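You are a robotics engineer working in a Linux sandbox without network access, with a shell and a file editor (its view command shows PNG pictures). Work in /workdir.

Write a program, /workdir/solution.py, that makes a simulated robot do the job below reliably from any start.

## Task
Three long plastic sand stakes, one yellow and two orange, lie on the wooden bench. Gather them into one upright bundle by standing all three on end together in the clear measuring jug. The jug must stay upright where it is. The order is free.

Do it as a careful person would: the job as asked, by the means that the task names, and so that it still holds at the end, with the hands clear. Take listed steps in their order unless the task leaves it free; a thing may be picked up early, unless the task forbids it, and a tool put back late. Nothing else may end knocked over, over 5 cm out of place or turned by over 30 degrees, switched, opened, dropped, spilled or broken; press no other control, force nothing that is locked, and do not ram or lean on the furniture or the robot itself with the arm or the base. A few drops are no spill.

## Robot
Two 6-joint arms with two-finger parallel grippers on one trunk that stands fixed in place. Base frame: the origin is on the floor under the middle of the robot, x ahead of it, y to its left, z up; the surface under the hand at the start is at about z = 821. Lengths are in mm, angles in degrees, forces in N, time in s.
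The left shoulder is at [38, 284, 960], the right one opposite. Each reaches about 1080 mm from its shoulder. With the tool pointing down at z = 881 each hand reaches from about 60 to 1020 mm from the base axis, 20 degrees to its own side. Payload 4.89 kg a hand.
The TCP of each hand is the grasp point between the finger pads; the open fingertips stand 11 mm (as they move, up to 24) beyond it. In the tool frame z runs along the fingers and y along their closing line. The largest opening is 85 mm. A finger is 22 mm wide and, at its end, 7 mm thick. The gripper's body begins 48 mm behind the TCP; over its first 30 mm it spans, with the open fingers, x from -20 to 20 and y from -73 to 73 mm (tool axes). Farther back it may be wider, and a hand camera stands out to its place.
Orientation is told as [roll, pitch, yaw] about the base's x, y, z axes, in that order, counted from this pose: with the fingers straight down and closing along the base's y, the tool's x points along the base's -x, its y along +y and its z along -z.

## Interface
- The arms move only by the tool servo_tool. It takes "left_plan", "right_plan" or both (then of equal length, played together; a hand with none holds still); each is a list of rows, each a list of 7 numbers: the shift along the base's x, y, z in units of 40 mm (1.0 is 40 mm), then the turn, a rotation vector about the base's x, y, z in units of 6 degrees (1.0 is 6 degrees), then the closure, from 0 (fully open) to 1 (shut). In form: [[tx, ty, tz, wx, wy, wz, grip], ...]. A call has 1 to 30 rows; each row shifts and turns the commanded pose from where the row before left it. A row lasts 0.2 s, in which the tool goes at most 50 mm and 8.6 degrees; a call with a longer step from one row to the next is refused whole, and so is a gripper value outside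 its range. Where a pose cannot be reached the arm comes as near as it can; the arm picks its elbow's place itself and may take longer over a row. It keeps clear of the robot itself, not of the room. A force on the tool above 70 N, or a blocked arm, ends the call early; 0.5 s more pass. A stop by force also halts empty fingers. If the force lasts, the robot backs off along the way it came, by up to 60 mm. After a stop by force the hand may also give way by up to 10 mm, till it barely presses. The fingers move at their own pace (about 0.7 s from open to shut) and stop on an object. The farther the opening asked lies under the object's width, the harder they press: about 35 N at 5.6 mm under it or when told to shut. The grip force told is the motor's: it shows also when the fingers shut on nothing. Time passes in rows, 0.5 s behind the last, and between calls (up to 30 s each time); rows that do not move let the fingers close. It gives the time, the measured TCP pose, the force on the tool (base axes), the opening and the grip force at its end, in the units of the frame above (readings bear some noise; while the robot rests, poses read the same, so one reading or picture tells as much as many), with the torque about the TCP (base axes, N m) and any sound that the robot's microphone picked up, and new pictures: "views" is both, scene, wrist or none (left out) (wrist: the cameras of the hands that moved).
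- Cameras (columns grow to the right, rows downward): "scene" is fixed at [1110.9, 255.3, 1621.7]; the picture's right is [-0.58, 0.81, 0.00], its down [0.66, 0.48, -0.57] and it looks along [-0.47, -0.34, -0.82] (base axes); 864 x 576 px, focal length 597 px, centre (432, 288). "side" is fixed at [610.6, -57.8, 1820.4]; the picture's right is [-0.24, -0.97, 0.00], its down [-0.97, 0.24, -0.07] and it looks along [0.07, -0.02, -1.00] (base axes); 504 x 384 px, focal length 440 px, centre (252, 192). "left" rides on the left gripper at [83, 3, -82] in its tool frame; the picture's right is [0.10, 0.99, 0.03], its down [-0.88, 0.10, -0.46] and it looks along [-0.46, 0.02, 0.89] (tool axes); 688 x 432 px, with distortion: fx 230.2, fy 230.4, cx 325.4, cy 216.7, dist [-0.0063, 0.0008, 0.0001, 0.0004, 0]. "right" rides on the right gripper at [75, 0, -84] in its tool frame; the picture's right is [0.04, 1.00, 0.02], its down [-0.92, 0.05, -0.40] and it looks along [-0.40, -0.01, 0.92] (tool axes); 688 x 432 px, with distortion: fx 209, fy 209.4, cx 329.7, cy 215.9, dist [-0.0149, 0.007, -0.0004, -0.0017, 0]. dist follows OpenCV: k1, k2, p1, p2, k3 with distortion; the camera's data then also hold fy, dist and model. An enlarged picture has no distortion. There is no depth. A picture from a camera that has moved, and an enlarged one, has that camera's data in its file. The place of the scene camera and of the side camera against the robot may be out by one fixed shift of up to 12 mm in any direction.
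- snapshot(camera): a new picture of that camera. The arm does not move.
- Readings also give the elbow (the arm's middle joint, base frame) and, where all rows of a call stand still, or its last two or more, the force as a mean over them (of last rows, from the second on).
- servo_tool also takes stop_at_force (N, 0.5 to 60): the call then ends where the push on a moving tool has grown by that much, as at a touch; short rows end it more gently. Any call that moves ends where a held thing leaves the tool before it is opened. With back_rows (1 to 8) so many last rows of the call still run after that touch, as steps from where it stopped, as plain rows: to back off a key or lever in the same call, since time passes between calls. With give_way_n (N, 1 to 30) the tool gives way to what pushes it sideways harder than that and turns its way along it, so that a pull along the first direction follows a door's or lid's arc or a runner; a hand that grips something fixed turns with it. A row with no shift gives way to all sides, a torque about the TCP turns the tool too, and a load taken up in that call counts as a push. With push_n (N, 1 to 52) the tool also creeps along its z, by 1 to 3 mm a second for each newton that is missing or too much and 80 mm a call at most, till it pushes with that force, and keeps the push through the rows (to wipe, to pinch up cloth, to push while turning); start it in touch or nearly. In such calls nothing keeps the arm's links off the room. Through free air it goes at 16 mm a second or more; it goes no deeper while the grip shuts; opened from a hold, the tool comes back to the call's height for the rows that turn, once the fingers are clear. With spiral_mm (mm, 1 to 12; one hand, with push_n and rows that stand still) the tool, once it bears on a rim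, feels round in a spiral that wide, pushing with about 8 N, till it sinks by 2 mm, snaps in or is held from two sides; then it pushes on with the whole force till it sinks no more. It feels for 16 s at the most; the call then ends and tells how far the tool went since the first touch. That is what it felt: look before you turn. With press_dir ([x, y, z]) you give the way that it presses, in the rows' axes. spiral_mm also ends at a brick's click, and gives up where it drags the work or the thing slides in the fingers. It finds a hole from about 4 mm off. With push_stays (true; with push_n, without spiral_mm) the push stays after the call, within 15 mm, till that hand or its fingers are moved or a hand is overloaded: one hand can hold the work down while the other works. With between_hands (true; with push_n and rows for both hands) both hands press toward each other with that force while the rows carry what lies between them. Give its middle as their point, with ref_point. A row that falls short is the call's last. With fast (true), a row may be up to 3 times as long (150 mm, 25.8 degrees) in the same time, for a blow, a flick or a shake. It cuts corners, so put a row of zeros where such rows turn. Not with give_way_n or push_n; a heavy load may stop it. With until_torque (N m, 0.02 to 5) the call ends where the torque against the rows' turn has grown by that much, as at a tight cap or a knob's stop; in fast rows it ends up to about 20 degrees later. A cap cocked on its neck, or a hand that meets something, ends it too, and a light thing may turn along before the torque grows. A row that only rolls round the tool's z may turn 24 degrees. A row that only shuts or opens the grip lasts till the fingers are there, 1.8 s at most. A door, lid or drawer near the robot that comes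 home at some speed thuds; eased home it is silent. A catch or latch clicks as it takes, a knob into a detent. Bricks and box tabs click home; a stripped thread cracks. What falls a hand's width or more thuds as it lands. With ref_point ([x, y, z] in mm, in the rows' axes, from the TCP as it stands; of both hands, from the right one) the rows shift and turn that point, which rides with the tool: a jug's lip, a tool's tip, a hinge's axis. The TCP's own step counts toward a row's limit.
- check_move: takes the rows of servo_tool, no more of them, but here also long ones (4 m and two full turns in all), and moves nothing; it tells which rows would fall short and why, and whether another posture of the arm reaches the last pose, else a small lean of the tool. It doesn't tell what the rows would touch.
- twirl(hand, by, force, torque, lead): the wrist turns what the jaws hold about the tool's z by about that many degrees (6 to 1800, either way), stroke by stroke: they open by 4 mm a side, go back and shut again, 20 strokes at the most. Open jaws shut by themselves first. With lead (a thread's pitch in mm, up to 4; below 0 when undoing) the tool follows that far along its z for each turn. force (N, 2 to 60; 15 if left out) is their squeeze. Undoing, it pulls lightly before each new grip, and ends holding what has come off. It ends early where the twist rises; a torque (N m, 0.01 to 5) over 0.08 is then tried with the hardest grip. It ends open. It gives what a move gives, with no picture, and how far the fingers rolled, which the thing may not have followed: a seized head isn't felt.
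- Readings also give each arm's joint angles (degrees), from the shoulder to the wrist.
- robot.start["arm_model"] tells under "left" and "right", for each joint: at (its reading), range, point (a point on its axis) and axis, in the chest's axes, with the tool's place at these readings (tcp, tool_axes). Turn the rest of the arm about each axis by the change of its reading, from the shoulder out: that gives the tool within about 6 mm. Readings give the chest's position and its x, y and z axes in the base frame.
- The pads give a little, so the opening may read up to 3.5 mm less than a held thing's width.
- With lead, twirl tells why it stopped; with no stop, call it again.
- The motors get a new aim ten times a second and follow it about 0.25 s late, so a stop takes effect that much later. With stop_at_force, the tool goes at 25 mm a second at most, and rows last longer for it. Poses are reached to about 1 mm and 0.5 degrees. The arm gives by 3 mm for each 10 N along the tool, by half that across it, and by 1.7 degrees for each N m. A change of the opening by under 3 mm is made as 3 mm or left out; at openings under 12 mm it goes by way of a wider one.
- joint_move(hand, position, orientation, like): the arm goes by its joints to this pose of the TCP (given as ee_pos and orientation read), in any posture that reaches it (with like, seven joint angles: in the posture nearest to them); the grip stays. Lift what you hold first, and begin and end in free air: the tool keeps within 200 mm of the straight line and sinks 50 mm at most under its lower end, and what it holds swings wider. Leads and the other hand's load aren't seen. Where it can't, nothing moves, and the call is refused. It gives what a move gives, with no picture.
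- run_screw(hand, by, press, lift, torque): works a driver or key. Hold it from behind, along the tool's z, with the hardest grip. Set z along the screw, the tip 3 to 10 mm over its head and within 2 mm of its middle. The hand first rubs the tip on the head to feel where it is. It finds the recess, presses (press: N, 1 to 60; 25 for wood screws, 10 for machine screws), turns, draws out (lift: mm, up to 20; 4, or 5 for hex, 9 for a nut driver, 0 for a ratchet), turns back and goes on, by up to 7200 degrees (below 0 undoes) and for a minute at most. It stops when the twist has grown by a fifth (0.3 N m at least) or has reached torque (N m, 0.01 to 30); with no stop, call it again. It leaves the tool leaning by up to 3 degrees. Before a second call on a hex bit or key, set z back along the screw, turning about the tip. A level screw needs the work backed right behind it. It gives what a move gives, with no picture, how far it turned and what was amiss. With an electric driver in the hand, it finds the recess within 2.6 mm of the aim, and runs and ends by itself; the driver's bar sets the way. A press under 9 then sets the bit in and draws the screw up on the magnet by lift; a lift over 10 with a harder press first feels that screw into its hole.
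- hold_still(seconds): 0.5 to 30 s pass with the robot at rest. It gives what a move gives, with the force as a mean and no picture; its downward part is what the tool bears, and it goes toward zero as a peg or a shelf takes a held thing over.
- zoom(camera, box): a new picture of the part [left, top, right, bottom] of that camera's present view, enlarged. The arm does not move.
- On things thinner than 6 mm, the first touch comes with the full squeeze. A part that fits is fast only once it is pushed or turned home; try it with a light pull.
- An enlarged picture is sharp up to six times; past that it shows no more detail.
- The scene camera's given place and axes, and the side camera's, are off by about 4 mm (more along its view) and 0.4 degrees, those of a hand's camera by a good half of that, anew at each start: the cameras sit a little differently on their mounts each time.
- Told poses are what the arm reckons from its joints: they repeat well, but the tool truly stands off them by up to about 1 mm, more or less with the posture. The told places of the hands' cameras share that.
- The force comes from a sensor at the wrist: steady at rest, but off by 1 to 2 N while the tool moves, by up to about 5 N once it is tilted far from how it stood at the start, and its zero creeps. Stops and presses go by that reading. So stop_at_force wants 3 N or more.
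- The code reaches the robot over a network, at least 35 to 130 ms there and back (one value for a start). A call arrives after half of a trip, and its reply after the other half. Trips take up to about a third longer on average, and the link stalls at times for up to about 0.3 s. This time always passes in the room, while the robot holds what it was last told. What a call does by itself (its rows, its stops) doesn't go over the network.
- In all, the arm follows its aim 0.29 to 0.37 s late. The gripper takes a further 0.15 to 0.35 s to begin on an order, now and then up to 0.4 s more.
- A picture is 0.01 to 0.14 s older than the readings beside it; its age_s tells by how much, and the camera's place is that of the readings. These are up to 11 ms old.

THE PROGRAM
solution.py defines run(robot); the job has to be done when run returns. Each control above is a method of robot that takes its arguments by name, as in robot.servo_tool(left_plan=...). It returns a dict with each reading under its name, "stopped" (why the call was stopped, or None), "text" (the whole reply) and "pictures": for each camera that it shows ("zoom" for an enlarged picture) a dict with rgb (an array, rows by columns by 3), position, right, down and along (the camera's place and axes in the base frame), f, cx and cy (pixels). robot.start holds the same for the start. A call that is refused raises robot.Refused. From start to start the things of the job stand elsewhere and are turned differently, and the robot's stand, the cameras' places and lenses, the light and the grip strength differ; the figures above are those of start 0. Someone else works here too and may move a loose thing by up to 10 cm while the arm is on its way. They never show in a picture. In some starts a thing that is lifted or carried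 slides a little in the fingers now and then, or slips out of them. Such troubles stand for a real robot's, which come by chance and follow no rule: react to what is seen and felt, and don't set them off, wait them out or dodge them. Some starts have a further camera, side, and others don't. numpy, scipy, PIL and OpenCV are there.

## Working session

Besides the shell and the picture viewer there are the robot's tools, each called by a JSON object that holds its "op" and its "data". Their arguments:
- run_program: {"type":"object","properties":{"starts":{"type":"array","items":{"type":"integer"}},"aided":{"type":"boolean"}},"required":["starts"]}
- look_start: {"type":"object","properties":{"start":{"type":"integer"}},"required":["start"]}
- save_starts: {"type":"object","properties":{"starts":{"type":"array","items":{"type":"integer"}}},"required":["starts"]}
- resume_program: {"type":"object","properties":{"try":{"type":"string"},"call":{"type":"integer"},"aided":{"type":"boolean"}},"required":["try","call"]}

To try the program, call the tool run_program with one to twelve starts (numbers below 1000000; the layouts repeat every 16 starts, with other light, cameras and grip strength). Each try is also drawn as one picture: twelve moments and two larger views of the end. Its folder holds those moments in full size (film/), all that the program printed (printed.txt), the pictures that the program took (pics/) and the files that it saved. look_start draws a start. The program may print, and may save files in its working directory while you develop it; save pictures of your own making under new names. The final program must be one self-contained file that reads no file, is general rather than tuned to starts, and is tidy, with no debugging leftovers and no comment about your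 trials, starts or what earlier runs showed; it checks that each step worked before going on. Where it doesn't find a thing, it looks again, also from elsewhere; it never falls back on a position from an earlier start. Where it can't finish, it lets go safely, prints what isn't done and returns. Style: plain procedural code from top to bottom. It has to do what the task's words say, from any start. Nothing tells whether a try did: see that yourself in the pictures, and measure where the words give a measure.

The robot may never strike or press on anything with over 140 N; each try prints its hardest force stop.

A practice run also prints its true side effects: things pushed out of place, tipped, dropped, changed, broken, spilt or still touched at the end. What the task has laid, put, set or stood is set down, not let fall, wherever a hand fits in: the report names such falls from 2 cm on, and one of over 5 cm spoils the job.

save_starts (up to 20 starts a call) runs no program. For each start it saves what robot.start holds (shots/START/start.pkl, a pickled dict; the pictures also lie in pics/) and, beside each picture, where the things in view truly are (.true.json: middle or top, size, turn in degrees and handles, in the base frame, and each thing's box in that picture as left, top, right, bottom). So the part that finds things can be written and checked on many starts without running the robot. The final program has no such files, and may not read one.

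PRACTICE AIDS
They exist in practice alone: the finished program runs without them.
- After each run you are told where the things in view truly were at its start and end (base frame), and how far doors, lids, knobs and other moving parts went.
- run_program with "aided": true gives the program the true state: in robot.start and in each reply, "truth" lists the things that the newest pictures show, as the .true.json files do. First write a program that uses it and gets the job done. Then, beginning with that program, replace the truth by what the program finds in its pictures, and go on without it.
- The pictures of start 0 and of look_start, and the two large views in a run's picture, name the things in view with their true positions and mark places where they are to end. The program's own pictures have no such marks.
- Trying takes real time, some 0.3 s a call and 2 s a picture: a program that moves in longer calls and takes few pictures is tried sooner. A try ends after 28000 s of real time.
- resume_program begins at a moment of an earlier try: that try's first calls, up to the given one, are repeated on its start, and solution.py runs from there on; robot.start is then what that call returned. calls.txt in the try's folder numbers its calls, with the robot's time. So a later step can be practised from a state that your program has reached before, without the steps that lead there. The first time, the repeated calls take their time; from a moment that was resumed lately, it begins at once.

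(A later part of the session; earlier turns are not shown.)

{"op": "run_program", "data": {"starts": [0,1,13], "aided": true}}

```text
start 0: the program ran to its end; ended at 300 s after 203 calls; force stops 0; side effects: none; picture: runs/016_start0/film.png
truly, at the start (base frame, mm): sand stake middle [784.0, -345.0, 829.0], turned 126.0 degrees; jug top [893.0, -62.0, 826.0], turned -179.0 degrees; recycling stand middle [-1177.0, -562.0, 327.0], turned 174.0 degrees; sand stake middle [830.0, 138.0, 829.0], turned 45.0 degrees; sand stake middle [706.0, 171.0, 829.0], turned -100.0 degrees; clothes peg jaw middle [891.0, -340.0, 833.0], turned to -0.0 degrees (shut 0.0, open 13.0); clothes peg middle [891.0, -335.0, 827.0], turned 90.0 degrees; clothes peg jaw middle [925.0, -351.0, 833.0], turned to -0.0 degrees (shut 0.0, open 13.0); clothes peg middle [923.0, -348.0, 827.0], turned 120.0 degrees; clothes peg jaw middle [938.0, -327.0, 833.0], turned to -0.0 degrees (shut 0.0, open 13.0); clothes peg middle [941.0, -331.0, 827.0], turned -61.0 degrees; rechargeable cell middle [930.0, -450.0, 831.0], turned -96.0 degrees; peg tray middle [951.0, -351.0, 832.0], turned -96.0 degrees; rechargeable cell middle [927.0, -476.0, 831.0], turned -96.0 degrees; battery drawer middle [825.0, -272.0, 712.0], slid to 0.0 (shut 0.0, open 335.0); rechargeable cell middle [924.0, -501.0, 831.0], turned -96.0 degrees
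truly, at the end (base frame, mm): sand stake middle [909.0, -57.0, 919.0], turned -4.0 degrees; jug top [893.0, -62.0, 826.0], turned -180.0 degrees; recycling stand middle [-1177.0, -562.0, 327.0], turned 174.0 degrees; sand stake middle [879.0, -60.0, 918.0], turned -4.0 degrees; sand stake middle [892.0, -90.0, 919.0], turned -4.0 degrees; yellow wind-up lantern light button middle [912.0, -619.0, 957.0], slid to -0.0 (shut 0.0, open 3.0); clothes peg jaw middle [891.0, -340.0, 833.0], turned to -0.0 degrees (shut 0.0, open 13.0); clothes peg middle [891.0, -335.0, 827.0], turned 90.0 degrees; yellow wind-up lantern bail middle [943.0, -622.0, 944.0], turned to -0.0 degrees (shut 0.0, open 90.0); wind-up lantern crank middle [864.0, -613.0, 862.0], turned to -0.0 degrees (shut 0.0, open 360.0); clothes peg jaw middle [925.0, -351.0, 833.0], turned to -0.0 degrees (shut 0.0, open 13.0); rechargeable cell middle [930.0, -450.0, 831.0], turned -96.0 degrees; clothes peg middle [923.0, -348.0, 827.0], turned 120.0 degrees; rechargeable cell middle [927.0, -476.0, 831.0], turned -96.0 degrees; wind-up lantern middle [912.0, -619.0, 887.0], turned -96.0 degrees; rechargeable cell middle [924.0, -501.0, 831.0], turned -96.0 degrees
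truly, parts that move: clothes peg jaw turns from 0 (shut) to 13 (open) degrees: -0 at the start, -0 to -0 on the way, -0 at the end; clothes peg jaw turns from 0 (shut) to 13 (open) degrees: -0 at the start, -0 to -0 on the way, -0 at the end; clothes peg jaw turns from 0 (shut) to 13 (open) degrees: -0 at the start, -0 to -0 on the way, -0 at the end; battery drawer slides from 0 (shut) to 335 (open) mm: 0 at the start, 0 to 0 on the way, 0 at the end; yellow wind-up lantern light button slides from 0 (shut) to 3 (open) mm: -0 at the start, -0 to -0 on the way, -0 at the end; wind-up lantern crank turns from 0 (shut) to 360 (open) degrees: -0 at the start, -0 to -0 on the way, -0 at the end; yellow wind-up lantern bail turns from 0 (shut) to 90 (open) degrees: -0 at the start, -0 to -0 on the way, -0 at the end; red camp lantern light button slides from 0 (shut) to 3 (open) mm: -0 at the start, -0 to -0 on the way, -0 at the end
All three stakes stand in the jug.

start 1: the program ran to its end; ended at 246 s after 177 calls; force stops 0; side effects: none; picture: runs/016_start1/film.png
truly, at the start (base frame, mm): sand stake middle [784.0, -425.0, 859.0], turned 148.0 degrees; jug top [742.0, -150.0, 855.0], turned 136.0 degrees; sand stake middle [775.0, 208.0, 859.0], turned -100.0 degrees; sand stake middle [685.0, 241.0, 859.0], turned -95.0 degrees; measuring jug middle [732.0, -140.0, 921.0], turned 136.0 degrees; clothes peg jaw middle [899.0, -262.0, 865.0], turned to -0.0 degrees (shut 0.0, open 13.0); clothes peg middle [898.0, -256.0, 858.0], turned 98.0 degrees; clothes peg jaw middle [936.0, -268.0, 865.0], turned to -0.0 degrees (shut 0.0, open 13.0); clothes peg middle [933.0, -264.0, 858.0], turned 129.0 degrees; clothes peg jaw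 middle [945.0, -240.0, 865.0], turned to -0.0 degrees (shut 0.0, open 13.0); rechargeable cell middle [955.0, -368.0, 862.0], turned -88.0 degrees; clothes peg middle [949.0, -244.0, 858.0], turned -53.0 degrees; soap bar middle [894.0, 285.0, 889.0], turned -177.0 degrees; yellow wind-up lantern light button middle [962.0, -544.0, 992.0], slid to -0.0 (shut 0.0, open 3.0); rechargeable cell middle [956.0, -395.0, 862.0], turned -88.0 degrees; wind-up lantern crank middle [912.0, -546.0, 893.0], turned to -0.0 degrees (shut 0.0, open 360.0)
truly, at the end (base frame, mm): sand stake middle [716.0, -152.0, 951.0], turned -179.0 degrees; jug top [742.0, -150.0, 855.0], turned 136.0 degrees; sand stake middle [740.0, -148.0, 951.0], turned -83.0 degrees; sand stake middle [781.0, -152.0, 951.0], turned -179.0 degrees
truly, parts that move: clothes peg jaw turns from 0 (shut) to 13 (open) degrees: -0 at the start, -0 to -0 on the way, -0 at the end; clothes peg jaw turns from 0 (shut) to 13 (open) degrees: -0 at the start, -0 to -0 on the way, -0 at the end; clothes peg jaw turns from 0 (shut) to 13 (open) degrees: -0 at the start, -0 to -0 on the way, -0 at the end; yellow wind-up lantern light button slides from 0 (shut) to 3 (open) mm: -0 at the start, -0 to -0 on the way, -0 at the end; wind-up lantern crank turns from 0 (shut) to 360 (open) degrees: -0 at the start, -0 to -0 on the way, -0 at the end; yellow wind-up lantern bail turns from 0 (shut) to 90 (open) degrees: -0 at the start, -0 to -0 on the way, -0 at the end; red camp lantern light button slides from 0 (shut) to 3 (open) mm: -0 at the start, -0 to -0 on the way, -0 at the end; red camp lantern bail turns from 0 (shut) to 90 (open) degrees: -0 at the start, -0 to -0 on the way, -0 at the end
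The orange stake slipped out of the fingers.
The yellow stake is not where it was.
All three stakes stand in the jug.

start 13: the program ran to its end; ended at 277 s after 185 calls; force stops 0; side effects: none; picture: runs/016_start13/film.png
truly, at the start (base frame, mm): sand stake middle [743.0, -412.0, 922.0], turned -167.0 degrees; jug top [815.0, -67.0, 917.0], turned 162.0 degrees; recycling stand middle [-1399.0, -727.0, 362.0], turned 177.0 degrees; sand stake middle [741.0, 62.0, 922.0], turned 161.0 degrees; sand stake middle [746.0, 414.0, 922.0], turned -145.0 degrees; measuring jug middle [801.0, -63.0, 989.0], turned 162.0 degrees
truly, at the end (base frame, mm): sand stake middle [817.0, -67.0, 1021.0], turned -177.0 degrees; jug top [815.0, -67.0, 917.0], turned 162.0 degrees; recycling stand middle [-1399.0, -727.0, 362.0], turned 177.0 degrees; sand stake middle [795.0, -72.0, 1021.0], turned -170.0 degrees; sand stake middle [838.0, -65.0, 1021.0], turned -177.0 degrees
truly, parts that move: clothes peg jaw turns from 0 (shut) to 13 (open) degrees: -0 at the start, -0 to -0 on the way, -0 at the end; yellow wind-up lantern light button slides from 0 (shut) to 3 (open) mm: -0 at the start, -0 to -0 on the way, -0 at the end; wind-up lantern crank turns from 0 (shut) to 360 (open) degrees: -0 at the start, -0 to -0 on the way, -0 at the end; yellow wind-up lantern bail turns from 0 (shut) to 90 (open) degrees: -0 at the start, -0 to -0 on the way, -0 at the end; clothes peg jaw turns from 0 (shut) to 13 (open) degrees: -0 at the start, -0 to -0 on the way, -0 at the end; clothes peg jaw turns from 0 (shut) to 13 (open) degrees: -0 at the start, -0 to -0 on the way, -0 at the end; clothes peg jaw turns from 0 (shut) to 13 (open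) degrees: -0 at the start, -0 to -0 on the way, -0 at the end; capsule drawer slides from 0 (shut) to 416 (open) mm: 0 at the start, 0 to 0 on the way, 0 at the end
The fingers missed the orange stake.
All three stakes stand in the jug.
```

```bash
cd /workdir && wc -l parts/* && cat parts/1_see.py
```

```text
  400 parts/1_see.py
  348 parts/2_plan.py
  358 parts/3_act.py
   52 parts/9_dev.py
 1158 total
"""Stand the three sand stakes on end, as one upright bundle, in the clear measuring jug.

Each stake is pinched by its rib near the point, turned upright, and set down on its flat head,
right in front of those that already stand in the jug.
"""
import itertools
from collections import Counter

import cv2
import numpy as np
from scipy import ndimage, optimize
from scipy.spatial.transform import Rotation

HANDS = ("left", "right")
COLOURS = ("yellow", "orange", "orange")
UP = np.array([0.0, 0.0, 1.0])


# ---------------------------------------------------------------- geometry
# A pose is a pair: a point and a matrix whose columns are the axes.

def lattice(xs, ys, zs):
    return np.array(list(itertools.product(xs, ys, zs)), float)


def unit(v):
    return v / np.maximum(np.linalg.norm(v, axis=-1, keepdims=True), 1e-9)


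def heading(degrees):
    a = np.radians(degrees)
    return np.stack([np.cos(a), np.sin(a), 0 * a], -1)


def bearing(v):
    return np.degrees(np.arctan2(v[..., 1], v[..., 0]))


def turn(axis, degrees):
    return Rotation.from_rotvec(np.multiply(axis, degrees), degrees=True).as_matrix()


def placed(pose, points):
    return pose[0] + points @ pose[1].T


def compose(a, b):
    return placed(a, b[0]), a[1] @ b[1]


def inverse(pose):
    return -pose[0] @ pose[1], pose[1].T


def ramp(x, low, high):
    return np.clip((x - low) / (high - low), 0, 1)


def plane_grid(xs, ys, z):
    return np.stack(np.broadcast_arrays(xs[:, None], ys[None, :], z), -1).astype(float)


def climb(score, first, steps):
    """The nearest maximum of score, and its value."""
    first, steps = np.asarray(first, float), np.asarray(steps, float)
    x = np.zeros(len(first))
    for size in (1.0, -0.5):
        simplex = np.vstack([x, x + size * np.eye(len(x))])
        found = optimize.minimize(lambda d: -score(first + d * steps), x, method="Nelder-Mead",
                                  options={"initial_simplex": simplex, "xatol": 0.05, "fatol": 1, "maxfev": 250})
        x = found.x
    return first + x * steps, -found.fun


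# The shapes at nominal size; their real size is measured. A stake's origin is the middle of
# its head, with x away from its point and z on the side of its rib.
STAKE_PARTS = (lattice((-7.5, 7.5), (-14, 14), (-8.5, 8.5)),
               np.vstack([lattice((-7.5, -168), (-10, 10), (-8.5, -4.5)), lattice([-192.5], [0], (-8.5, -4.5))]),
               lattice((-7.5, -162), (-2, 2), (-4.5, 5.5)))
STAKE_SOLE, STAKE_MIDDLE, STAKE_POINT = lattice((7.5, -92.5, -192.5), [0], [0])
JUG_HEIGHT, JUG_FOOT, JUG_RIM, JUG_WALL, JUG_FLOOR, JUG_HANDLE = 145.0, 50.5, 59.5, 3.0, 4.5, 97.0


# ---------------------------------------------------------------- pictures

MAP_STEP = 2.5
MAP_X, MAP_Y = np.arange(520, 1140, MAP_STEP), np.arange(-800, 800, MAP_STEP)


def project(view, points):
    d = np.asarray(points, float) - view["position"]
    depth = np.maximum(d @ view["along"], 5.0)
    x, y = d @ view["right"] / depth, d @ view["down"] / depth
    if view.get("dist") is not None:
        k1, k2, p1, p2, k3 = view["dist"]
        r2 = np.minimum(x * x + y * y, 3.0)
        gain = 1 + r2 * (k1 + r2 * (k2 + r2 * k3)) + 2 * np.clip(p1 * y + p2 * x, -0.02, 0.02)
        x, y = x * gain + p2 * r2, y * gain + p1 * r2
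    return np.stack([view["cx"] + view["f"] * x, view["cy"] + view.get("fy", view["f"]) * y], -1)


def sample(image, pixels):
    """The image at these pixels; zero outside it."""
    spots = pixels.reshape(-1, pixels.shape[-2], 2).astype(np.float32)
    parts = [cv2.remap(image, spots[i:i + 30000], None, cv2.INTER_LINEAR) for i in range(0, len(spots), 30000)]
    return np.concatenate(parts).reshape(pixels.shape[:-1] + image.shape[2:])


def pixels_per_mm(view, point):
    return view["f"] / max((point - view["position"]) @ view["along"], 50.0)


def analyse(picture, wood_points):
    """The picture with maps of what each pixel shows, judged against the colour of the bench."""
    view = dict(picture)
    smooth = cv2.GaussianBlur(np.asarray(picture["rgb"], np.float32), (0, 0), 0.8)
    logs = np.log(smooth + 12)
    hue = logs[..., :2] - logs[..., 1:]
    lit = ramp(smooth.max(-1), 45, 75)
    pixels = project(view, wood_points)
    tones = sample(hue, pixels)[sample(lit, pixels) > 0.99]
    tones = tones[(tones[:, 0] > -0.05) & (tones[:, 1] > 0.05) & (tones[:, 1] < 0.65)]
    wood = np.median(tones, axis=0) if len(tones) >= 20 else np.float32([0.18, 0.28])
    red, gold = hue[..., 0] - wood[0], hue[..., 1] - wood[1]
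    view["lit"] = lit
    view["hue"] = np.dstack([np.clip(red, -0.3, 0.4), np.clip(gold, -0.4, 0.6)])
    view["orange"] = lit * ramp(red, 0.12, 0.28) * ramp(gold - np.maximum(red - 0.35, 0), -0.15, 0.05)
    view["yellow"] = lit * ramp(gold - 1.5 * np.maximum(red, 0), 0.16, 0.42) * ramp(abs(red - 0.02), 0.2, 0.13)
    view["wood"] = lit * ramp(abs(red), 0.14, 0.09) * ramp(abs(gold - red - 0.02), 0.17, 0.11)
    view["warmth"] = red + gold + 0.35 * logs[..., 0]
    return view


def agreement(views, others, grid):
    """How alike the colours are that two sets of views see at the same points."""
    looks = {}
    for view in views + others:
        if id(view) not in looks:
            pixels = project(view, grid)
            looks[id(view)] = sample(view["hue"], pixels), sample(view["lit"], pixels)[..., None]
    alike = total = 1e-6
    for a, b in itertools.product(views, others):
        if a is not b:
            (hue_a, lit_a), (hue_b, lit_b) = looks[id(a)], looks[id(b)]
            alike += np.sum(lit_a * lit_b * hue_a * hue_b)
            total += np.sum(lit_a * lit_b * (hue_a ** 2 + hue_b ** 2)) / 2
    return alike / total


def find_bench_height(views, low, high):
    """The height of the plane in which the hand cameras' pictures coincide."""
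    xs, ys = np.arange(600, 1000, 4.0), np.arange(-550, 600, 4.0)

    def best(heights):
        return max(heights, key=lambda z: agreement(views, views, plane_grid(xs, ys, z + 6)))
    return best(best(np.arange(low, high, 8.0)) + np.arange(-7.0, 8.0))


def find_camera_shift(view, hand_views, bench):
    """The shift of a fixed camera that brings its picture into line with the hand cameras'."""
    grid = plane_grid(np.arange(600, 1000, 4.0), np.arange(-550, 600, 4.0), bench + 6)

    def score(shift):
        return agreement([dict(view, position=view["position"] + shift)], hand_views, grid) - 2e-5 * shift @ shift
    return climb(score, max(lattice((-12, 0, 12), (-12, 0, 12), [0]), key=score), (5, 5, 5))[0]


def find_mount_shift(picture, tool):
    """How far a hand's camera sits off its told place, in the tool's frame, by the outline of the open fingers."""
    corners = np.array([(-10.3, 43.2, -18), (-10.3, 43.2, 9.7), (10.3, 43.2, 9.7), (10.3, 49.5, 9.7), (10.3, 49.5, 2)])
    edges = np.linspace(corners[:-1], corners[1:], 12)[1:-1]
    edges = np.hstack([edges, edges[::-1] * (1, -1, 1)])
    image = cv2.GaussianBlur(np.sqrt(np.asarray(picture["rgb"], np.float32)[..., 0]), (0, 0), 0.8)

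    def contrast(shift):
        pixels = project(picture, placed(tool, edges - shift))
        outward = 1.5 * unit(pixels[-1] - pixels[0])[:, ::-1] * (1, -1)
        return np.mean(sample(image, pixels + outward) - sample(image, pixels - outward))
    shift, strength = climb(contrast, max(lattice(*[np.arange(-6, 7, 2)] * 3), key=contrast), (1, 1, 1))
    return shift if strength > 1.6 else np.zeros(3)


def top_view(views, key, grid):
    """One of the views' maps laid onto a plane, near views counting most."""
    total = weights = 0.0
    for view in views:
        pixels, offset = project(view, grid), view["position"] - grid
        weight = offset[..., 2] / np.sum(offset ** 2, -1) * view["f"]
        total = total + weight * sample(view[key], pixels)
        weights = weights + weight * sample(view["lit"], pixels)
    return (total / (weights + 0.02)).astype(np.float32)


# ---------------------------------------------------------------- finding the stakes

def stake_mask(view, pose, size, margin=0.0):
    """The window of the picture that holds a stake, and how much of each pixel in it the stake covers."""
    parts = [part * size + margin * np.sign(part - part.mean(0)) for part in STAKE_PARTS]
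    outlines = [project(view, placed(pose, part)) for part in parts]
    corners, limit = np.vstack(outlines), view["lit"].shape[::-1]
    low = np.clip(np.floor(corners.min(0)), 0, limit).astype(int)
    high = np.clip(np.ceil(corners.max(0)) + 1, 0, limit).astype(int)
    window = slice(low[1], high[1]), slice(low[0], high[0])
    if np.any(high <= low):
        return window, np.zeros((high - low)[::-1], np.float32)
    fine = int(np.clip(300 / np.sqrt(np.prod(high - low)), 1, 6))
    mask = np.zeros((high - low)[::-1] * fine, np.uint8)
    for outline in outlines:
        polygon = np.round((((outline - low + 0.5) * fine) - 0.5) * 8).astype(np.int32)
        cv2.fillConvexPoly(mask, cv2.convexHull(polygon), 255, cv2.LINE_8, 3)
    return window, cv2.resize(mask, tuple(map(int, high - low)), interpolation=cv2.INTER_AREA) / np.float32(255)


def stake_cover(views, colour, pose, size, margin=0.0):
    """Of a stake's outline in each view: the area that has its colour, the area in sight, and the whole."""
    covers = []
    for view in views:
        window, mask = stake_mask(view, pose, size, margin)
        covers.append((np.sum(mask * view[colour][window]), np.sum(mask * view["lit"][window]), mask.sum()))
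    return np.array(covers, float).T


def fit_stake(views, colour, model, guesses, steps, stiffness):
    """Vary model(values) -> (pose, size) from each guess till it fits the views. Gives the best values
    and their match: 1 for an outline full of the stake's colour with none of that colour around it."""
    areas = stake_cover(views, colour, *model(guesses[0]))[2] + 200

    def score(values, guess):
        coloured, in_sight, _ = stake_cover(views, colour, *model(values))
        return np.mean((2 * coloured - in_sight) / areas) - np.dot(stiffness, ((values - guess) / steps) ** 2)
    values = max((climb(lambda v: score(v, guess), guess, steps) for guess in guesses), key=lambda fit: fit[1])[0]
    body, near, far = (stake_cover(views, colour, *model(values), margin) for margin in (0, 5, 14))
    matches = body[0] / (body[1] + 1) - (far[0] - near[0]) / (abs(far[1] - near[1]) + 1)
    visible = body[1] > 0.25 * body[2] + 20
    return values, float(np.median(matches[visible])) if visible.any() else 0.0


def lying_pose(x, y, yaw, floor, size):
    axes = turn(UP, yaw)
    return np.array([x, y, floor + 8.5 * size]) - axes @ STAKE_MIDDLE * size, axes


def bar_candidates(image, grid, size, count):
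    """Where the top view shows a bar of a stake's length with nothing of its colour around: (x, y, yaw)."""
    reach = int(125 * size / MAP_STEP)
    offsets = plane_grid(*[np.arange(-reach, reach + 1) * MAP_STEP / size] * 2, 0)
    yaws, scores = np.arange(0, 180, 4), []
    for yaw in yaws:
        along, across = abs(offsets @ heading(yaw)), abs(offsets @ heading(yaw + 90))
        bar = (along < 96) & (across < 8)
        around = (along < 120) & (across < 30) & ((along > 108) | (across > 17))
        scores.append(cv2.filter2D(image, -1, bar / bar.sum() - around / around.sum(), borderType=cv2.BORDER_CONSTANT))
    best, which = np.max(scores, 0), np.argmax(scores, 0)
    found = []
    while len(found) < count and best.max() > 0.3:
        at = np.unravel_index(best.argmax(), best.shape)
        yaw, away = yaws[which[at]], grid - grid[at]
        found.append((*grid[at][:2], yaw))
        parallel = abs((yaws[which] - yaw + 90) % 180 - 90) < 20
        best[parallel & (abs(away @ heading(yaw)) < 170 * size) & (abs(away @ heading(yaw + 90)) < 20)] = 0
    return found


def fit_lying(views, colour, places, bench, size, sure_of_size):
    """The stake that lies at about one of these places (x, y, yaw)."""
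    def model(v):
        return lying_pose(*v[:3], v[4], v[3]), v[3]
    stiffness = (0, 0, 0, 0.03 if sure_of_size else 0.001, 0.004)
    guesses = [np.array([*place, size, bench]) for place in places]
    values, match = fit_stake(views, colour, model, guesses, (4, 4, 3, 0.03, 3), stiffness)
    return {"colour": colour, "pose": model(values)[0], "size": values[3], "place": values[:3], "match": match}


def same_place(a, b, lengthwise=100):
    offset = (a["place"] - b["place"]) * (1, 1, 0) @ b["pose"][1]
    return abs(offset[0]) < lengthwise and abs(offset[1]) < 12 and abs(a["pose"][1][:, 0] @ b["pose"][1][:, 0]) > 0.97


def find_lying(views, colour, count, bench, size, sure_of_size):
    """Up to count stakes of one colour that lie on the bench."""
    grid = plane_grid(MAP_X, MAP_Y, bench + 6)
    fits = [fit_lying(views, colour, [(x, y, yaw), (x, y, yaw + 180)], bench, size, sure_of_size)
            for x, y, yaw in bar_candidates(top_view(views, colour, grid), grid, size, count + 2)]
    stakes = []
    for fit in sorted(fits, key=lambda fit: -fit["match"]):
        if fit["match"] > 0.55 and abs(fit["size"] / size - 1) < 0.17 and not any(same_place(fit, s) for s in stakes):
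            stakes.append(fit)
    return stakes[:count]


def colour_along(views, colour, lines, hiding=()):
    """For each view, how much of each line shows a colour. What other stakes hide counts for a little."""
    shares = []
    for view in views:
        unseen = np.max([view[other] for other in COLOURS] + [1 - view["lit"]], 0)
        image = np.maximum(ramp(view[colour], 0, 0.5), 0.4 * unseen)
        for stake in hiding:
            window, mask = stake_mask(view, stake["pose"], stake["size"], 3)
            image[window] = np.minimum(image[window], 1 - 0.6 * mask)
        image = cv2.GaussianBlur(image, (0, 0), 2.5 * pixels_per_mm(view, lines[0, 0]))
        shares.append(sample(image, project(view, lines)).mean(-1))
    return np.array(shares)


def still_there(views, stake):
    """True if no view shows a gap where this stake's upper half should be."""
    line = placed(stake["pose"], np.linspace((-80, 0, -3), (-160, 0, -3), 12) * stake["size"])
    filled = [sample(np.max([view[colour] for colour in COLOURS] + [1 - view["lit"]], 0), project(view, line)) > 0.25
              for view in views]
    return np.mean(filled) > 0.8


def find_standing(views, jug, colour, size, others):
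    """The likeliest place of one more stake in the jug: a line from its floor through its mouth."""
    disc = lattice(*[np.arange(-60, 61, 6)] * 2, [0])
    feet, mouth = (jug["foot"] + (disc[np.linalg.norm(disc, axis=1) < radius] + height * UP) * jug["size"]
                   for radius, height in ((JUG_FOOT - 8, JUG_FLOOR), (JUG_RIM, JUG_HEIGHT)))
    feet, mouth = np.repeat(feet, len(mouth), 0), np.tile(mouth, (len(feet), 1))
    axes = unit(feet - mouth)
    lines = feet[:, None] - axes[:, None] * np.linspace(8, 180, 14)[:, None] * size
    support = colour_along(views, colour, lines, others).mean(0)
    best = support.argmax()
    side = unit(np.cross(UP, axes[best]) + (0, 1e-6, 0))
    pose = feet[best] - axes[best] * STAKE_SOLE[0] * size, np.stack([axes[best], side, np.cross(axes[best], side)], -1)
    return {"colour": colour, "pose": pose, "size": size, "match": support[best], "doubt": 5.0}


# ---------------------------------------------------------------- finding the jug

def jug_cues(view, point):
    """Clear plastic dulls what lies behind it, most of all along its edges. Gives, per pixel, the slope
    (2 values) and curvature (3 values) of the picture's warmth, each relative to the contrast nearby."""
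    blur = float(np.clip(1.3 * pixels_per_mm(view, point), 1.0, 3.0))
    warmth = cv2.GaussianBlur(view["warmth"], (0, 0), blur)
    dv, du = np.gradient(warmth * blur)
    (duv, duu), dvv = np.gradient(du * blur), np.gradient(dv * blur, axis=0)
    slope = 0.008 + np.sqrt(cv2.GaussianBlur(du ** 2 + dv ** 2, (0, 0), 2 * blur))
    return np.dstack([du, dv]) / slope[..., None], np.dstack([duu, 2 * duv, dvv]) / slope[..., None]


def jug_evidence(view, cues, feet, size):
    """How plainly a view shows the jug's foot, sides and rim, for each of these places."""
    feet = feet.reshape(-1, 1, 3)
    ring = heading(np.arange(0, 360, 360 / (24 if len(feet) > 1 else 96)))
    sight = view["position"] - feet
    taper = (JUG_RIM - JUG_FOOT) / JUG_HEIGHT
    grazing = (JUG_FOOT * size + taper * sight[..., 2]) / np.linalg.norm(sight[..., :2], axis=-1).clip(1)
    rungs = np.linspace(0.05, 0.95, len(ring) // 3)[:, None]

    def edge(points, tangent, outward):
        pixels = project(view, points)
        along = project(view, points + tangent) - pixels
        normal = unit(along[..., ::-1] * (1, -1))
        normal *= np.sign(np.sum(normal * (project(view, points + outward) - pixels), -1, keepdims=True))
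        u, v = normal[..., 0], normal[..., 1]
        slope, bend = sample(cues[0], pixels), sample(cues[1], pixels)
        return slope[..., 0] * u + slope[..., 1] * v, bend[..., 0] * u * u + bend[..., 1] * u * v + bend[..., 2] * v * v
    score = edge(feet + (ring * (JUG_FOOT - 1) + 3 * UP) * size, np.cross(UP, ring), ring)[0].mean(-1)
    score += 2 * edge(feet + (ring * (JUG_RIM - 1.5) + (JUG_HEIGHT - 1) * UP) * size, np.cross(UP, ring), ring)[1].mean(-1)
    for side in (-1, 1):
        out = heading(bearing(sight) + side * np.degrees(np.arccos(np.clip(grazing, -1, 1))))
        wall = out * (JUG_RIM - JUG_FOOT) + JUG_HEIGHT * UP
        score += 0.5 * (grazing[:, 0] < 0.8) * edge(feet + (out * JUG_FOOT + rungs * wall) * size, unit(wall), out)[0].mean(-1)
    return score / 3


def find_jug(views, bench, size, near=None):
    """The jug's foot and size, with the strength of the evidence."""
    middle = np.array([830.0, 0.0, bench]) if near is None else near
    xs, ys = (np.arange(-span, span, 4.0) for span in ((250, 520) if near is None else (130, 130)))
    grid = plane_grid(middle[0] + xs, middle[1] + ys, bench)
    cues = [jug_cues(view, middle + 70 * UP) for view in views]
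    votes = sum(ndimage.maximum_filter(jug_evidence(view, cue, grid, size).reshape(grid.shape[:2]), 3)
                for view, cue in zip(views, cues))

    def score(v):
        seen = [jug_evidence(view, cue, np.array([v[0], v[1], bench]), v[2])[0] for view, cue in zip(views, cues)]
        return np.mean(seen) - 5 * (v[2] - size) ** 2
    first = grid[np.unravel_index(votes.argmax(), votes.shape)]
    first = max(lattice(first[0] + np.arange(-4, 5, 4), first[1] + np.arange(-4, 5, 4), [size]), key=score)
    values, strength = climb(score, first, (3, 3, 0.02))
    rival = votes[np.linalg.norm(grid[..., :2] - values[:2], axis=-1) > 30].max()
    return {"foot": np.array([*values[:2], bench]), "size": values[2], "strength": strength,
            "lead": votes.max() / max(rival, 1e-3)}


def find_handle(views, jug):
    """The direction in which the jug's handle stands out."""
    angles = np.arange(0, 360, 3.0)
    path = np.array([(JUG_HANDLE, z) for z in range(45, 130, 8)] + [(r, 135) for r in range(68, 95, 5)]) * jug["size"]
    points = jug["foot"] + heading(angles)[:, None] * path[:, :1] + path[:, 1:] * UP
    dullness = 0.0
    for view in views:
        aside = unit(np.cross(points - view["position"], np.where(path[:, 1:] < path[-1, 1], UP, heading(angles)[:, None])))
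        warmth = cv2.GaussianBlur(view["warmth"], (0, 0), 2.5 * pixels_per_mm(view, jug["foot"]))
        spots = [project(view, points + aside * offset) for offset in (0, -18, 18)]
        on, left, right = (sample(warmth, pixels) for pixels in spots)
        plain = sample(view["wood"], spots[1]) * sample(view["wood"], spots[2])
        dullness = dullness + np.mean(plain * (np.clip(np.minimum(left, right) - on, 0, 0.08) - 0.025), -1)
    return angles[ndimage.gaussian_filter1d(dullness, 1, mode="wrap").argmax()]
```

```bash
cd /workdir && cat parts/2_plan.py
```

```text
# ---------------------------------------------------------------- the arms

ARM_SIDE = {"left": 1, "right": -1}
ARM_BASE = {hand: np.array([60.0, 420.0 * side, 960.0]) for hand, side in ARM_SIDE.items()}
ARM_SPAN, ARM_OFFSET, WRIST_LINK, TOOL_LENGTH, TWIST_LIMIT = 809.0, 134.0, 100.0, 242.0, 172.0
FULL_GAP, PICK_GAP = 85.0, 42.0


def wrist(hand, point, pointing):
    """For a tool here: the wrist's centre, the axis of the elbow, and the direction of the wrist's link."""
    centre = point - TOOL_LENGTH * pointing
    out = centre - ARM_BASE[hand]
    aside = np.degrees(np.arcsin(ARM_OFFSET / np.linalg.norm(out[..., :2], axis=-1).clip(ARM_OFFSET)))
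    across = heading(bearing(out) + ARM_SIDE[hand] * aside + 90)
    return centre, across, unit(np.cross(pointing, across))


def twist_of(hand, pose):
    """The angle of the arm's last joint."""
    x, z = pose[1][..., 0], pose[1][..., 2]
    link = wrist(hand, pose[0], z)[2]
    return np.degrees(np.arctan2(np.sum(np.cross(x, link) * z, -1), -np.sum(link * x, -1)))


def twisted(hand, point, pointing, twist):
    """The tool's pose for this point, direction and angle of the last joint."""
    link = wrist(hand, point, pointing)[2]
    angle = np.radians(np.clip(twist, -TWIST_LIMIT, TWIST_LIMIT))[..., None]
    x = -link * np.cos(angle) - np.cross(pointing, link) * np.sin(angle)
    return point, np.stack([x, np.cross(pointing, x), pointing], -1)


def reachable(hand, pose, slack=0.0):
    pointing = pose[1][..., 2]
    centre, across, link = wrist(hand, pose[0], pointing)
    span = np.linalg.norm(centre - WRIST_LINK * link + ARM_SIDE[hand] * ARM_OFFSET * across - ARM_BASE[hand], axis=-1)
    return ((span > 220) & (span < ARM_SPAN + slack) & (abs(np.sum(pointing * across, -1)) < 0.93)
            & (abs(twist_of(hand, pose)) < TWIST_LIMIT + 0.1))


def within_reach(hand, pose, pivot=np.zeros(3)):
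    """The pose, tipped outward about a point of the tool's frame by as much as it takes to reach it."""
    anchor, twist = placed(pose, pivot), twist_of(hand, pose)
    axis = unit(np.cross(pose[0] - ARM_BASE[hand], UP))
    for tip in range(0, 46, 3):
        axes = turn(axis, tip) @ pose[1]
        tipped = twisted(hand, anchor - axes @ pivot, axes[:, 2], twist)
        if reachable(hand, tipped):
            break
    return tipped


def raised(hand, pose, by, pivot=np.zeros(3)):
    return within_reach(hand, (pose[0] + by * UP, pose[1]), pivot)


def between(hand, a, b, step=36.0):
    """The poses that lead from a to b: the point goes straight, and the last joint stays in its range."""
    twists = twist_of(hand, a), twist_of(hand, b)

    def poses(count):
        t = np.linspace(0, 1, count + 1)[:, None]
        return twisted(hand, a[0] + t * (b[0] - a[0]), unit(a[1][:, 2] + t * (b[1][:, 2] - a[1][:, 2])),
                       twists[0] + t[:, 0] * (twists[1] - twists[0]))
    trial = Rotation.from_matrix(poses(12)[1])
    angle = 12 * np.degrees((trial[1:] * trial[:-1].inv()).magnitude().max())
    points, axes = poses(int(np.ceil(max(np.linalg.norm(b[0] - a[0]) / step, angle / 7.5, 1))))
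    return points[1:], axes[1:]


def fingertip_drop(axes, gap):
    """How far the fingertips' lowest corner lies below the TCP; they swing forward as they close."""
    reach = 24 - 57 * (1 - np.sqrt(1 - (gap / 114 - 0.1) ** 2))
    return abs(axes[2]) @ (10.0, gap / 2 + 6, reach)


# ---------------------------------------------------------------- keeping clear

CLUTTER_HEIGHT = 165.0


def hand_balls(gap, held=None):
    """Balls (x, y, z, radius) in the tool's frame that enclose the hand and the stake it holds."""
    balls = [(x, gap / 2 + 7, z, 7) for x in (-5, 5) for z in (16, 6, -4, -14)]
    balls += [(0, gap / 2 + 17, -32, 14), (0, gap / 4 + 40, -54, 15), (0, gap / 8 + 51, -75, 14),
              (0, 14, -58, 21), (0, 20, -84, 22), (-44, 8, -95, 12), (-44, 8, -113, 12)]
    balls += [(x, -y, z, r) for x, y, z, r in balls]
    balls += [(81, 0, -101, 22), (0, 0, -125, 43), (0, 0, -160, 42), (0, 0, -200, 46), (0, 0, -TOOL_LENGTH, 62)]
    if held:
        spine = placed(held["pose"], np.linspace((0, 0, 0), STAKE_POINT, 14) * held["size"])
        balls += [(*point, r) for point, r in zip(spine, [14] + [10] * 13)]
    return np.array(balls, float)


def segment_distance(points, a, b):
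    t = np.clip((points - a) @ (b - a) / ((b - a) @ (b - a) + 1e-9), 0, 1)
    return np.linalg.norm(points - a - t[..., None] * (b - a), axis=-1)


def obstacle_distance(world, points, ignore):
    """From each point to the nearest of the jug's wall, handle and spout and the other stakes."""
    jug = world["jug"]
    local = (points - jug["foot"]) / jug["size"]
    profile = np.stack([np.linalg.norm(local[..., :2], axis=-1), local[..., 2]], -1)
    out, top = heading(jug["handle"]), (JUG_HEIGHT - 10) * UP
    distance = jug["size"] * np.min([
        segment_distance(profile, np.array([JUG_FOOT - 1.5, 0]), np.array([JUG_RIM - 1.5, JUG_HEIGHT - 1.5])) - 1.5,
        segment_distance(local, out * (JUG_RIM + 10) + top, out * JUG_HANDLE + top) - 11,
        segment_distance(local, out * JUG_HANDLE + top, out * JUG_HANDLE + 40 * UP) - 11,
        np.linalg.norm(local + out * (JUG_RIM + 5) - top, axis=-1) - 10], axis=0)
    for stake in world["standing"] + world["lying"]:
        if stake is not ignore:
            head, point = stake["pose"][0], placed(stake["pose"], 0.96 * STAKE_POINT * stake["size"])
            distance = np.min([distance, segment_distance(points, head, point) - 8,
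                               np.linalg.norm(points - head, axis=-1) - 12], axis=0)
    return distance


def clearance(world, hand, poses, balls, ignore=None, floor=-10.0):
    """The least room that hand, load and wrist keep in these poses; -1 if any pose is out of reach
    or brings a part lower than floor above the bench."""
    points, axes = poses[0].reshape(-1, 3), poses[1].reshape(-1, 3, 3)
    if not reachable(hand, (points, axes), 5.0).all():
        return -1.0
    centre, across, link = wrist(hand, points, axes[..., 2])
    joints = [centre - WRIST_LINK * link + ARM_SIDE[hand] * offset * across for offset in (0, ARM_OFFSET)]
    centres = np.hstack([points[:, None] + balls[:, :3] @ axes.transpose(0, 2, 1), np.stack(joints, 1)])
    radii = np.append(balls[:, 3], (70, 70))
    if np.min(centres[..., 2] - radii) < world["bench"] + floor or min(j[:, 2].min() for j in joints) < world["bench"] + 100:
        return -1.0
    idle = watch_pose(world, other_hand(hand))
    to_idle = segment_distance(centres, idle[0] - 60 * idle[1][:, 2], idle[0] - 300 * idle[1][:, 2]) - 105
    return float(np.min(np.minimum(obstacle_distance(world, centres, ignore), to_idle) - radii))


def path_clearance(world, hand, path, balls, ignore=None, floor=-10.0):
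    return min(clearance(world, hand, between(hand, a, b, 15.0), balls, ignore, floor) for a, b in zip(path, path[1:]))


def route(world, hand, start, goal, balls, ignore=None, load=None):
    """A way from start to goal: up, across above everything on the bench, and down. None if there is none.
    A load (a point in the tool's frame) is kept over the bench if that can be done."""
    least = min(4.0, *(clearance(world, hand, pose, balls, ignore) - 1 for pose in (start, goal)))
    ways = []
    for first, last, inward in lattice(*[(230, 290, 350, 410)] * 2, [0] if load is None else (0, 60, 120)):
        up, over = (raised(hand, pose, max(world["bench"] + height * world["size"] - pose[0][2], 0))
                    for pose, height in ((start, first), (goal, last)))
        turning = within_reach(hand, (up[0] + (inward, 0, 0), up[1]))
        cost = first + last + inward
        if load is not None:
            points, axes = between(hand, turning, over)
            edge = min(placed(start, load)[0], world["jug"]["foot"][0] - 20)
            cost += 4 * max(edge - np.min(points[:, 0] + axes[:, 0] @ load), 0)
        ways.append((cost, up, turning, over))
    for _, up, turning, over in sorted(ways, key=lambda way: way[0]):
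        if (path_clearance(world, hand, [up, turning, over], balls, ignore, CLUTTER_HEIGHT * world["size"]) > 22
                and min(path_clearance(world, hand, leg, balls, ignore) for leg in ([start, up], [over, goal])) > least):
            return [up, turning, over, goal]
    return None


def unproven(world, pose, balls):
    """The share of the hand's lower parts behind which no camera has seen bare bench."""
    low = balls[(balls[:, 2] > -110) & (balls[:, 2] < 0)]
    rim = np.vstack([0.8 * heading(np.arange(0, 360, 90)) - 0.6 * UP, -UP])
    points = placed(pose, low[:, :3])[:, None] + (low[:, 3, None, None] + 3) * rim
    return np.mean(np.max([sample(view["wood"], project(view, points)) for view in world["views"]], 0) < 0.6)


def other_hand(hand):
    return HANDS[hand == HANDS[0]]


def aimed(point, pitch, yaw):
    """The tool tipped up from straight down by pitch, toward yaw, with its camera trailing."""
    return np.array(point, float), turn(UP, yaw) @ turn((0, 1, 0), -pitch) @ np.diag([-1.0, 1.0, -1.0])


def watch_pose(world, hand):
    """Where a hand waits, out of the other's way, with its camera on the jug."""
    yaw = -55 * ARM_SIDE[hand]
    return within_reach(hand, aimed(world["watched"] - 410 * heading(yaw) + 350 * UP, 58, yaw))


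# ---------------------------------------------------------------- planning

def grasp_pose(hand, stake, grip, bench):
    """The tool's pose for a grip on a lying stake. The grip tells its place along the stake,
    the camera's side (0 is the head's), and the hand's lean toward the point."""
    along, flip, tilt = grip
    axes = stake["pose"][1] @ turn((0, 1, 0), -tilt) @ turn(UP, flip) @ np.diag([1.0, -1.0, -1.0])
    target = placed(stake["pose"], np.array([along * stake["size"], 0, 0]))
    height = bench + grip_height(axes, stake["size"]) - target[2]
    return target + axes[:, 2] * height / axes[2, 2], axes


def grip_height(axes, size):
    """The TCP's height over the bench at which the fingertips close on the rib, just clear of the blade."""
    return fingertip_drop(axes, 4) + 4 * size + 1.2


def grasp_options(world, stake, grips):
    """Those grips that a hand can reach and lift from, as (cost, hand, grip, pose), the best first."""
    options, balls = [], hand_balls(PICK_GAP)
    for hand, grip in itertools.product(HANDS, grips):
        pose = grasp_pose(hand, stake, grip, world["bench"])
        if reachable(hand, pose):
            room = path_clearance(world, hand, [raised(hand, pose, 200), raised(hand, pose, 70), pose], balls, stake)
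            if room > 5:
                misses = sum(side == hand and np.linalg.norm(pose[0] - spot) < 15 for side, spot in world["misses"])
                cost = (0.25 * abs(grip[2] - 17) + 1.5 * max(16 - room, 0) + 150 * unproven(world, pose, balls)
                        + 0.01 * np.linalg.norm(pose[0] - ARM_BASE[hand]) + 15 * misses)
                options.append((cost, hand, grip, pose))
    return sorted(options, key=lambda option: option[0])


def in_hand(stake, pose):
    return dict(stake, pose=compose(inverse(pose), stake["pose"]))


def footing_costs(world, feet, stake_axes, size, forward):
    """How badly each of these places suits one more upright stake. The first goes beyond the jug's middle;
    the others go close to those in it, with a little room all the way down."""
    jug, across = world["jug"], stake_axes[:2, 1:]
    offsets, half = (feet - jug["foot"])[:, :2], STAKE_PARTS[0][-1, 1:] * size
    to_wall = (JUG_FOOT - JUG_WALL) * jug["size"] - np.linalg.norm(abs(offsets @ across) + half, axis=1)
    costs = 3 * np.maximum(7 - to_wall, 0)
    if not world["standing"]:
        return costs + np.linalg.norm(offsets - 21 * size * forward[:2], axis=1)
    outline = np.vstack([lattice((-7.5, 7.5), (-14, -7, 0, 7, 14), (-8.5, 0, 8.5)),
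                         lattice(np.arange(-180, 0, 15), (-10, 10), [-8.5]), lattice(np.arange(-160, 0, 15), [0], [5.5])])
    for stake in world["standing"]:
        points = placed(stake["pose"], outline * stake["size"])
        room = np.max(abs((points - feet[:, None])[..., :2] @ across) - half, -1).min(-1) - stake["doubt"]
        apart = np.linalg.norm((placed(stake["pose"], STAKE_MIDDLE * size) - feet)[:, :2], axis=1)
        costs = costs + 3 * np.maximum(4.5 - room, 0) + 0.3 * (apart - 20) / len(world["standing"])
    return costs + 0.1 * np.linalg.norm(offsets, axis=1)


def show_pose(hand, above):
    """Where the held stake is looked at: beside the jug, as it will enter."""
    return within_reach(hand, (above[0] + (0, 130 * ARM_SIDE[hand], 0), above[1]))


def plan_release(world, hand, held, start, ignore=None):
    """The cheapest way to stand the held stake in the jug: (cost, pose above it, pose in it), or None."""
    jug, size = world["jug"], held["size"]
    feet = lattice(*[np.arange(-36, 37, 1.5)] * 2, [JUG_FLOOR])
    feet = jug["foot"] + feet[np.linalg.norm(feet, axis=1) < 36] * jug["size"]
    sole, upward = placed(held["pose"], STAKE_SOLE * size), -held["pose"][1][:, 0]
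    side = unit(np.cross(upward, UP))
    level = np.stack([np.cross(side, upward), side, upward])
    options = []
    for yaw in range(-80, 81, 5):
        axes = turn(UP, yaw) @ level
        if reachable(hand, (jug["foot"] - axes @ sole, axes)):
            costs = footing_costs(world, feet, axes @ held["pose"][1], size, heading(yaw))
            for i in np.argsort(costs)[[0, 5, 20, 60]]:
                pose = feet[i] - axes @ sole, axes
                swing = abs(twist_of(hand, pose) - twist_of(hand, start))
                options.append((costs[i] + 0.08 * abs(yaw) + 0.015 * swing, feet[i], pose))
    bare, laden, best = hand_balls(24), hand_balls(24, held), None
    for cost, foot, pose in sorted(options, key=lambda option: option[0]):
        if best and cost > best[0]:
            break
        middles = [placed(stake["pose"], STAKE_MIDDLE * size) for stake in world["standing"]]
        aside = unit((foot - np.mean(middles or [foot], 0)) * (1, 1, 0))
        above = within_reach(hand, (pose[0] + 7 * aside + (225 if middles else 180) * size * UP, pose[1]), sole)
        room = path_clearance(world, hand, [above, pose], bare, ignore)
        cost += 1.5 * max(12 - room, 0)
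        if room > 4 and (not best or cost < best[0]):
            if path_clearance(world, hand, [show_pose(hand, above), above], laden, ignore) > 4:
                best = cost, above, pose
    return best


def carry_route(world, hand, start, goal, held, ignore=None):
    weight = placed(held["pose"], 0.75 * STAKE_MIDDLE * held["size"])
    return route(world, hand, start, goal, hand_balls(20, held), ignore, weight)


def plan_insertion(world, stake):
    """The cheapest way to take this stake near its point and stand it in the jug, or None."""
    best = None
    for cost, hand, grip, pose in grasp_options(world, stake, itertools.product([-152], (0, 180), (10, 17, 25, 33))):
        if best and cost > best["grasp cost"] + 2:
            break
        held = in_hand(stake, pose)
        release = plan_release(world, hand, held, pose, stake)
        if release and (not best or cost + release[0] < best["cost"]):
            goal = show_pose(hand, release[1])
            if carry_route(world, hand, raised(hand, pose, 40), goal, held, stake):
                best = {"stake": stake, "hand": hand, "grip": grip, "goal": goal, "grasp cost": cost, "cost": cost + release[0]}
    return best


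def free_places(world, stake):
    """Where the stake could lie on bare bench, handy for the jug; as stakes, the handiest first."""
    bench, size = world["bench"], stake["size"]
    grid = plane_grid(MAP_X, MAP_Y, bench)
    own = segment_distance(grid, stake["pose"][0], placed(stake["pose"], STAKE_POINT * size)) < 28
    wood, colour = (top_view(world["views"], key, grid) for key in ("wood", stake["colour"]))
    room = MAP_STEP * ndimage.distance_transform_edt(np.pad(wood + own * colour > 0.4, 1))[1:-1, 1:-1]
    room = np.minimum(room, obstacle_distance(world, grid + 8 * UP, stake)).astype(np.float32)
    places = lattice(MAP_X[::8], MAP_Y[::12], range(0, 360, 30))
    spines = places[:, None] + heading(places[:, 2])[:, None] * np.linspace(-100, 100, 9)[:, None] * size
    margin = sample(room, (spines[..., 1::-1] - (MAP_Y[0], MAP_X[0])) / MAP_STEP).min(-1)
    to_jug = np.linalg.norm(spines[..., :2] - world["jug"]["foot"][:2], axis=-1)
    to_arm = np.min([np.linalg.norm(spines[:, 0, :2] - base[:2], axis=-1) for base in ARM_BASE.values()], 0)
    cost = abs(to_jug[:, 0] - 250) + 0.5 * to_arm - 3 * np.minimum(margin, 50)
    order = [i for i in np.argsort(cost) if margin[i] > 18 and to_jug[i].min() > 110 and to_jug[i, 0] > 190]
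    return [dict(stake, pose=lying_pose(*places[i], bench, size), place=places[i]) for i in order]


def plan_shift(world, stake):
    """For a stake that can't go straight to the jug: a way to lay it where it can. None if there is none."""
    places = free_places(world, stake)
    others = [s for s in world["lying"] if s is not stake]
    grips = itertools.product((-70, -30, -110, -145), (0, 180), (0, -17, 17))
    handy = {}
    for cost, hand, grip, pose in grasp_options(world, stake, grips)[:30]:
        held = in_hand(stake, pose)
        balls = hand_balls(PICK_GAP, held)
        for i, place in enumerate(places[:300]):
            goal = grasp_pose(hand, place, grip, world["bench"])
            if not handy.get(i, len(handy) < 8) or not reachable(hand, goal) or clearance(world, hand, goal, balls, stake) < 15:
                continue
            if i not in handy:
                handy[i] = plan_insertion(dict(world, lying=others + [place]), place) is not None
            if handy[i] and carry_route(world, hand, raised(hand, pose, 40), raised(hand, goal, 40), held, stake):
                return {"stake": stake, "hand": hand, "grip": grip, "goal": raised(hand, goal, 40), "lay": goal,
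                        "grasp cost": cost, "cost": cost}
    return None


def plan_next(world):
    """What to do next: the easiest insertion, unless a stake had better be laid elsewhere first."""
    plans = [plan for plan in (plan_insertion(world, stake) for stake in world["lying"]) if plan]
    best = min(plans, key=lambda plan: plan["cost"], default=None)
    if best and best["grasp cost"] < 35:
        return best
    for stake in world["lying"]:
        shift = plan_shift(world, stake)
        if shift and (not best or shift["grasp cost"] < best["grasp cost"] - 15):
            return shift
    return best
```

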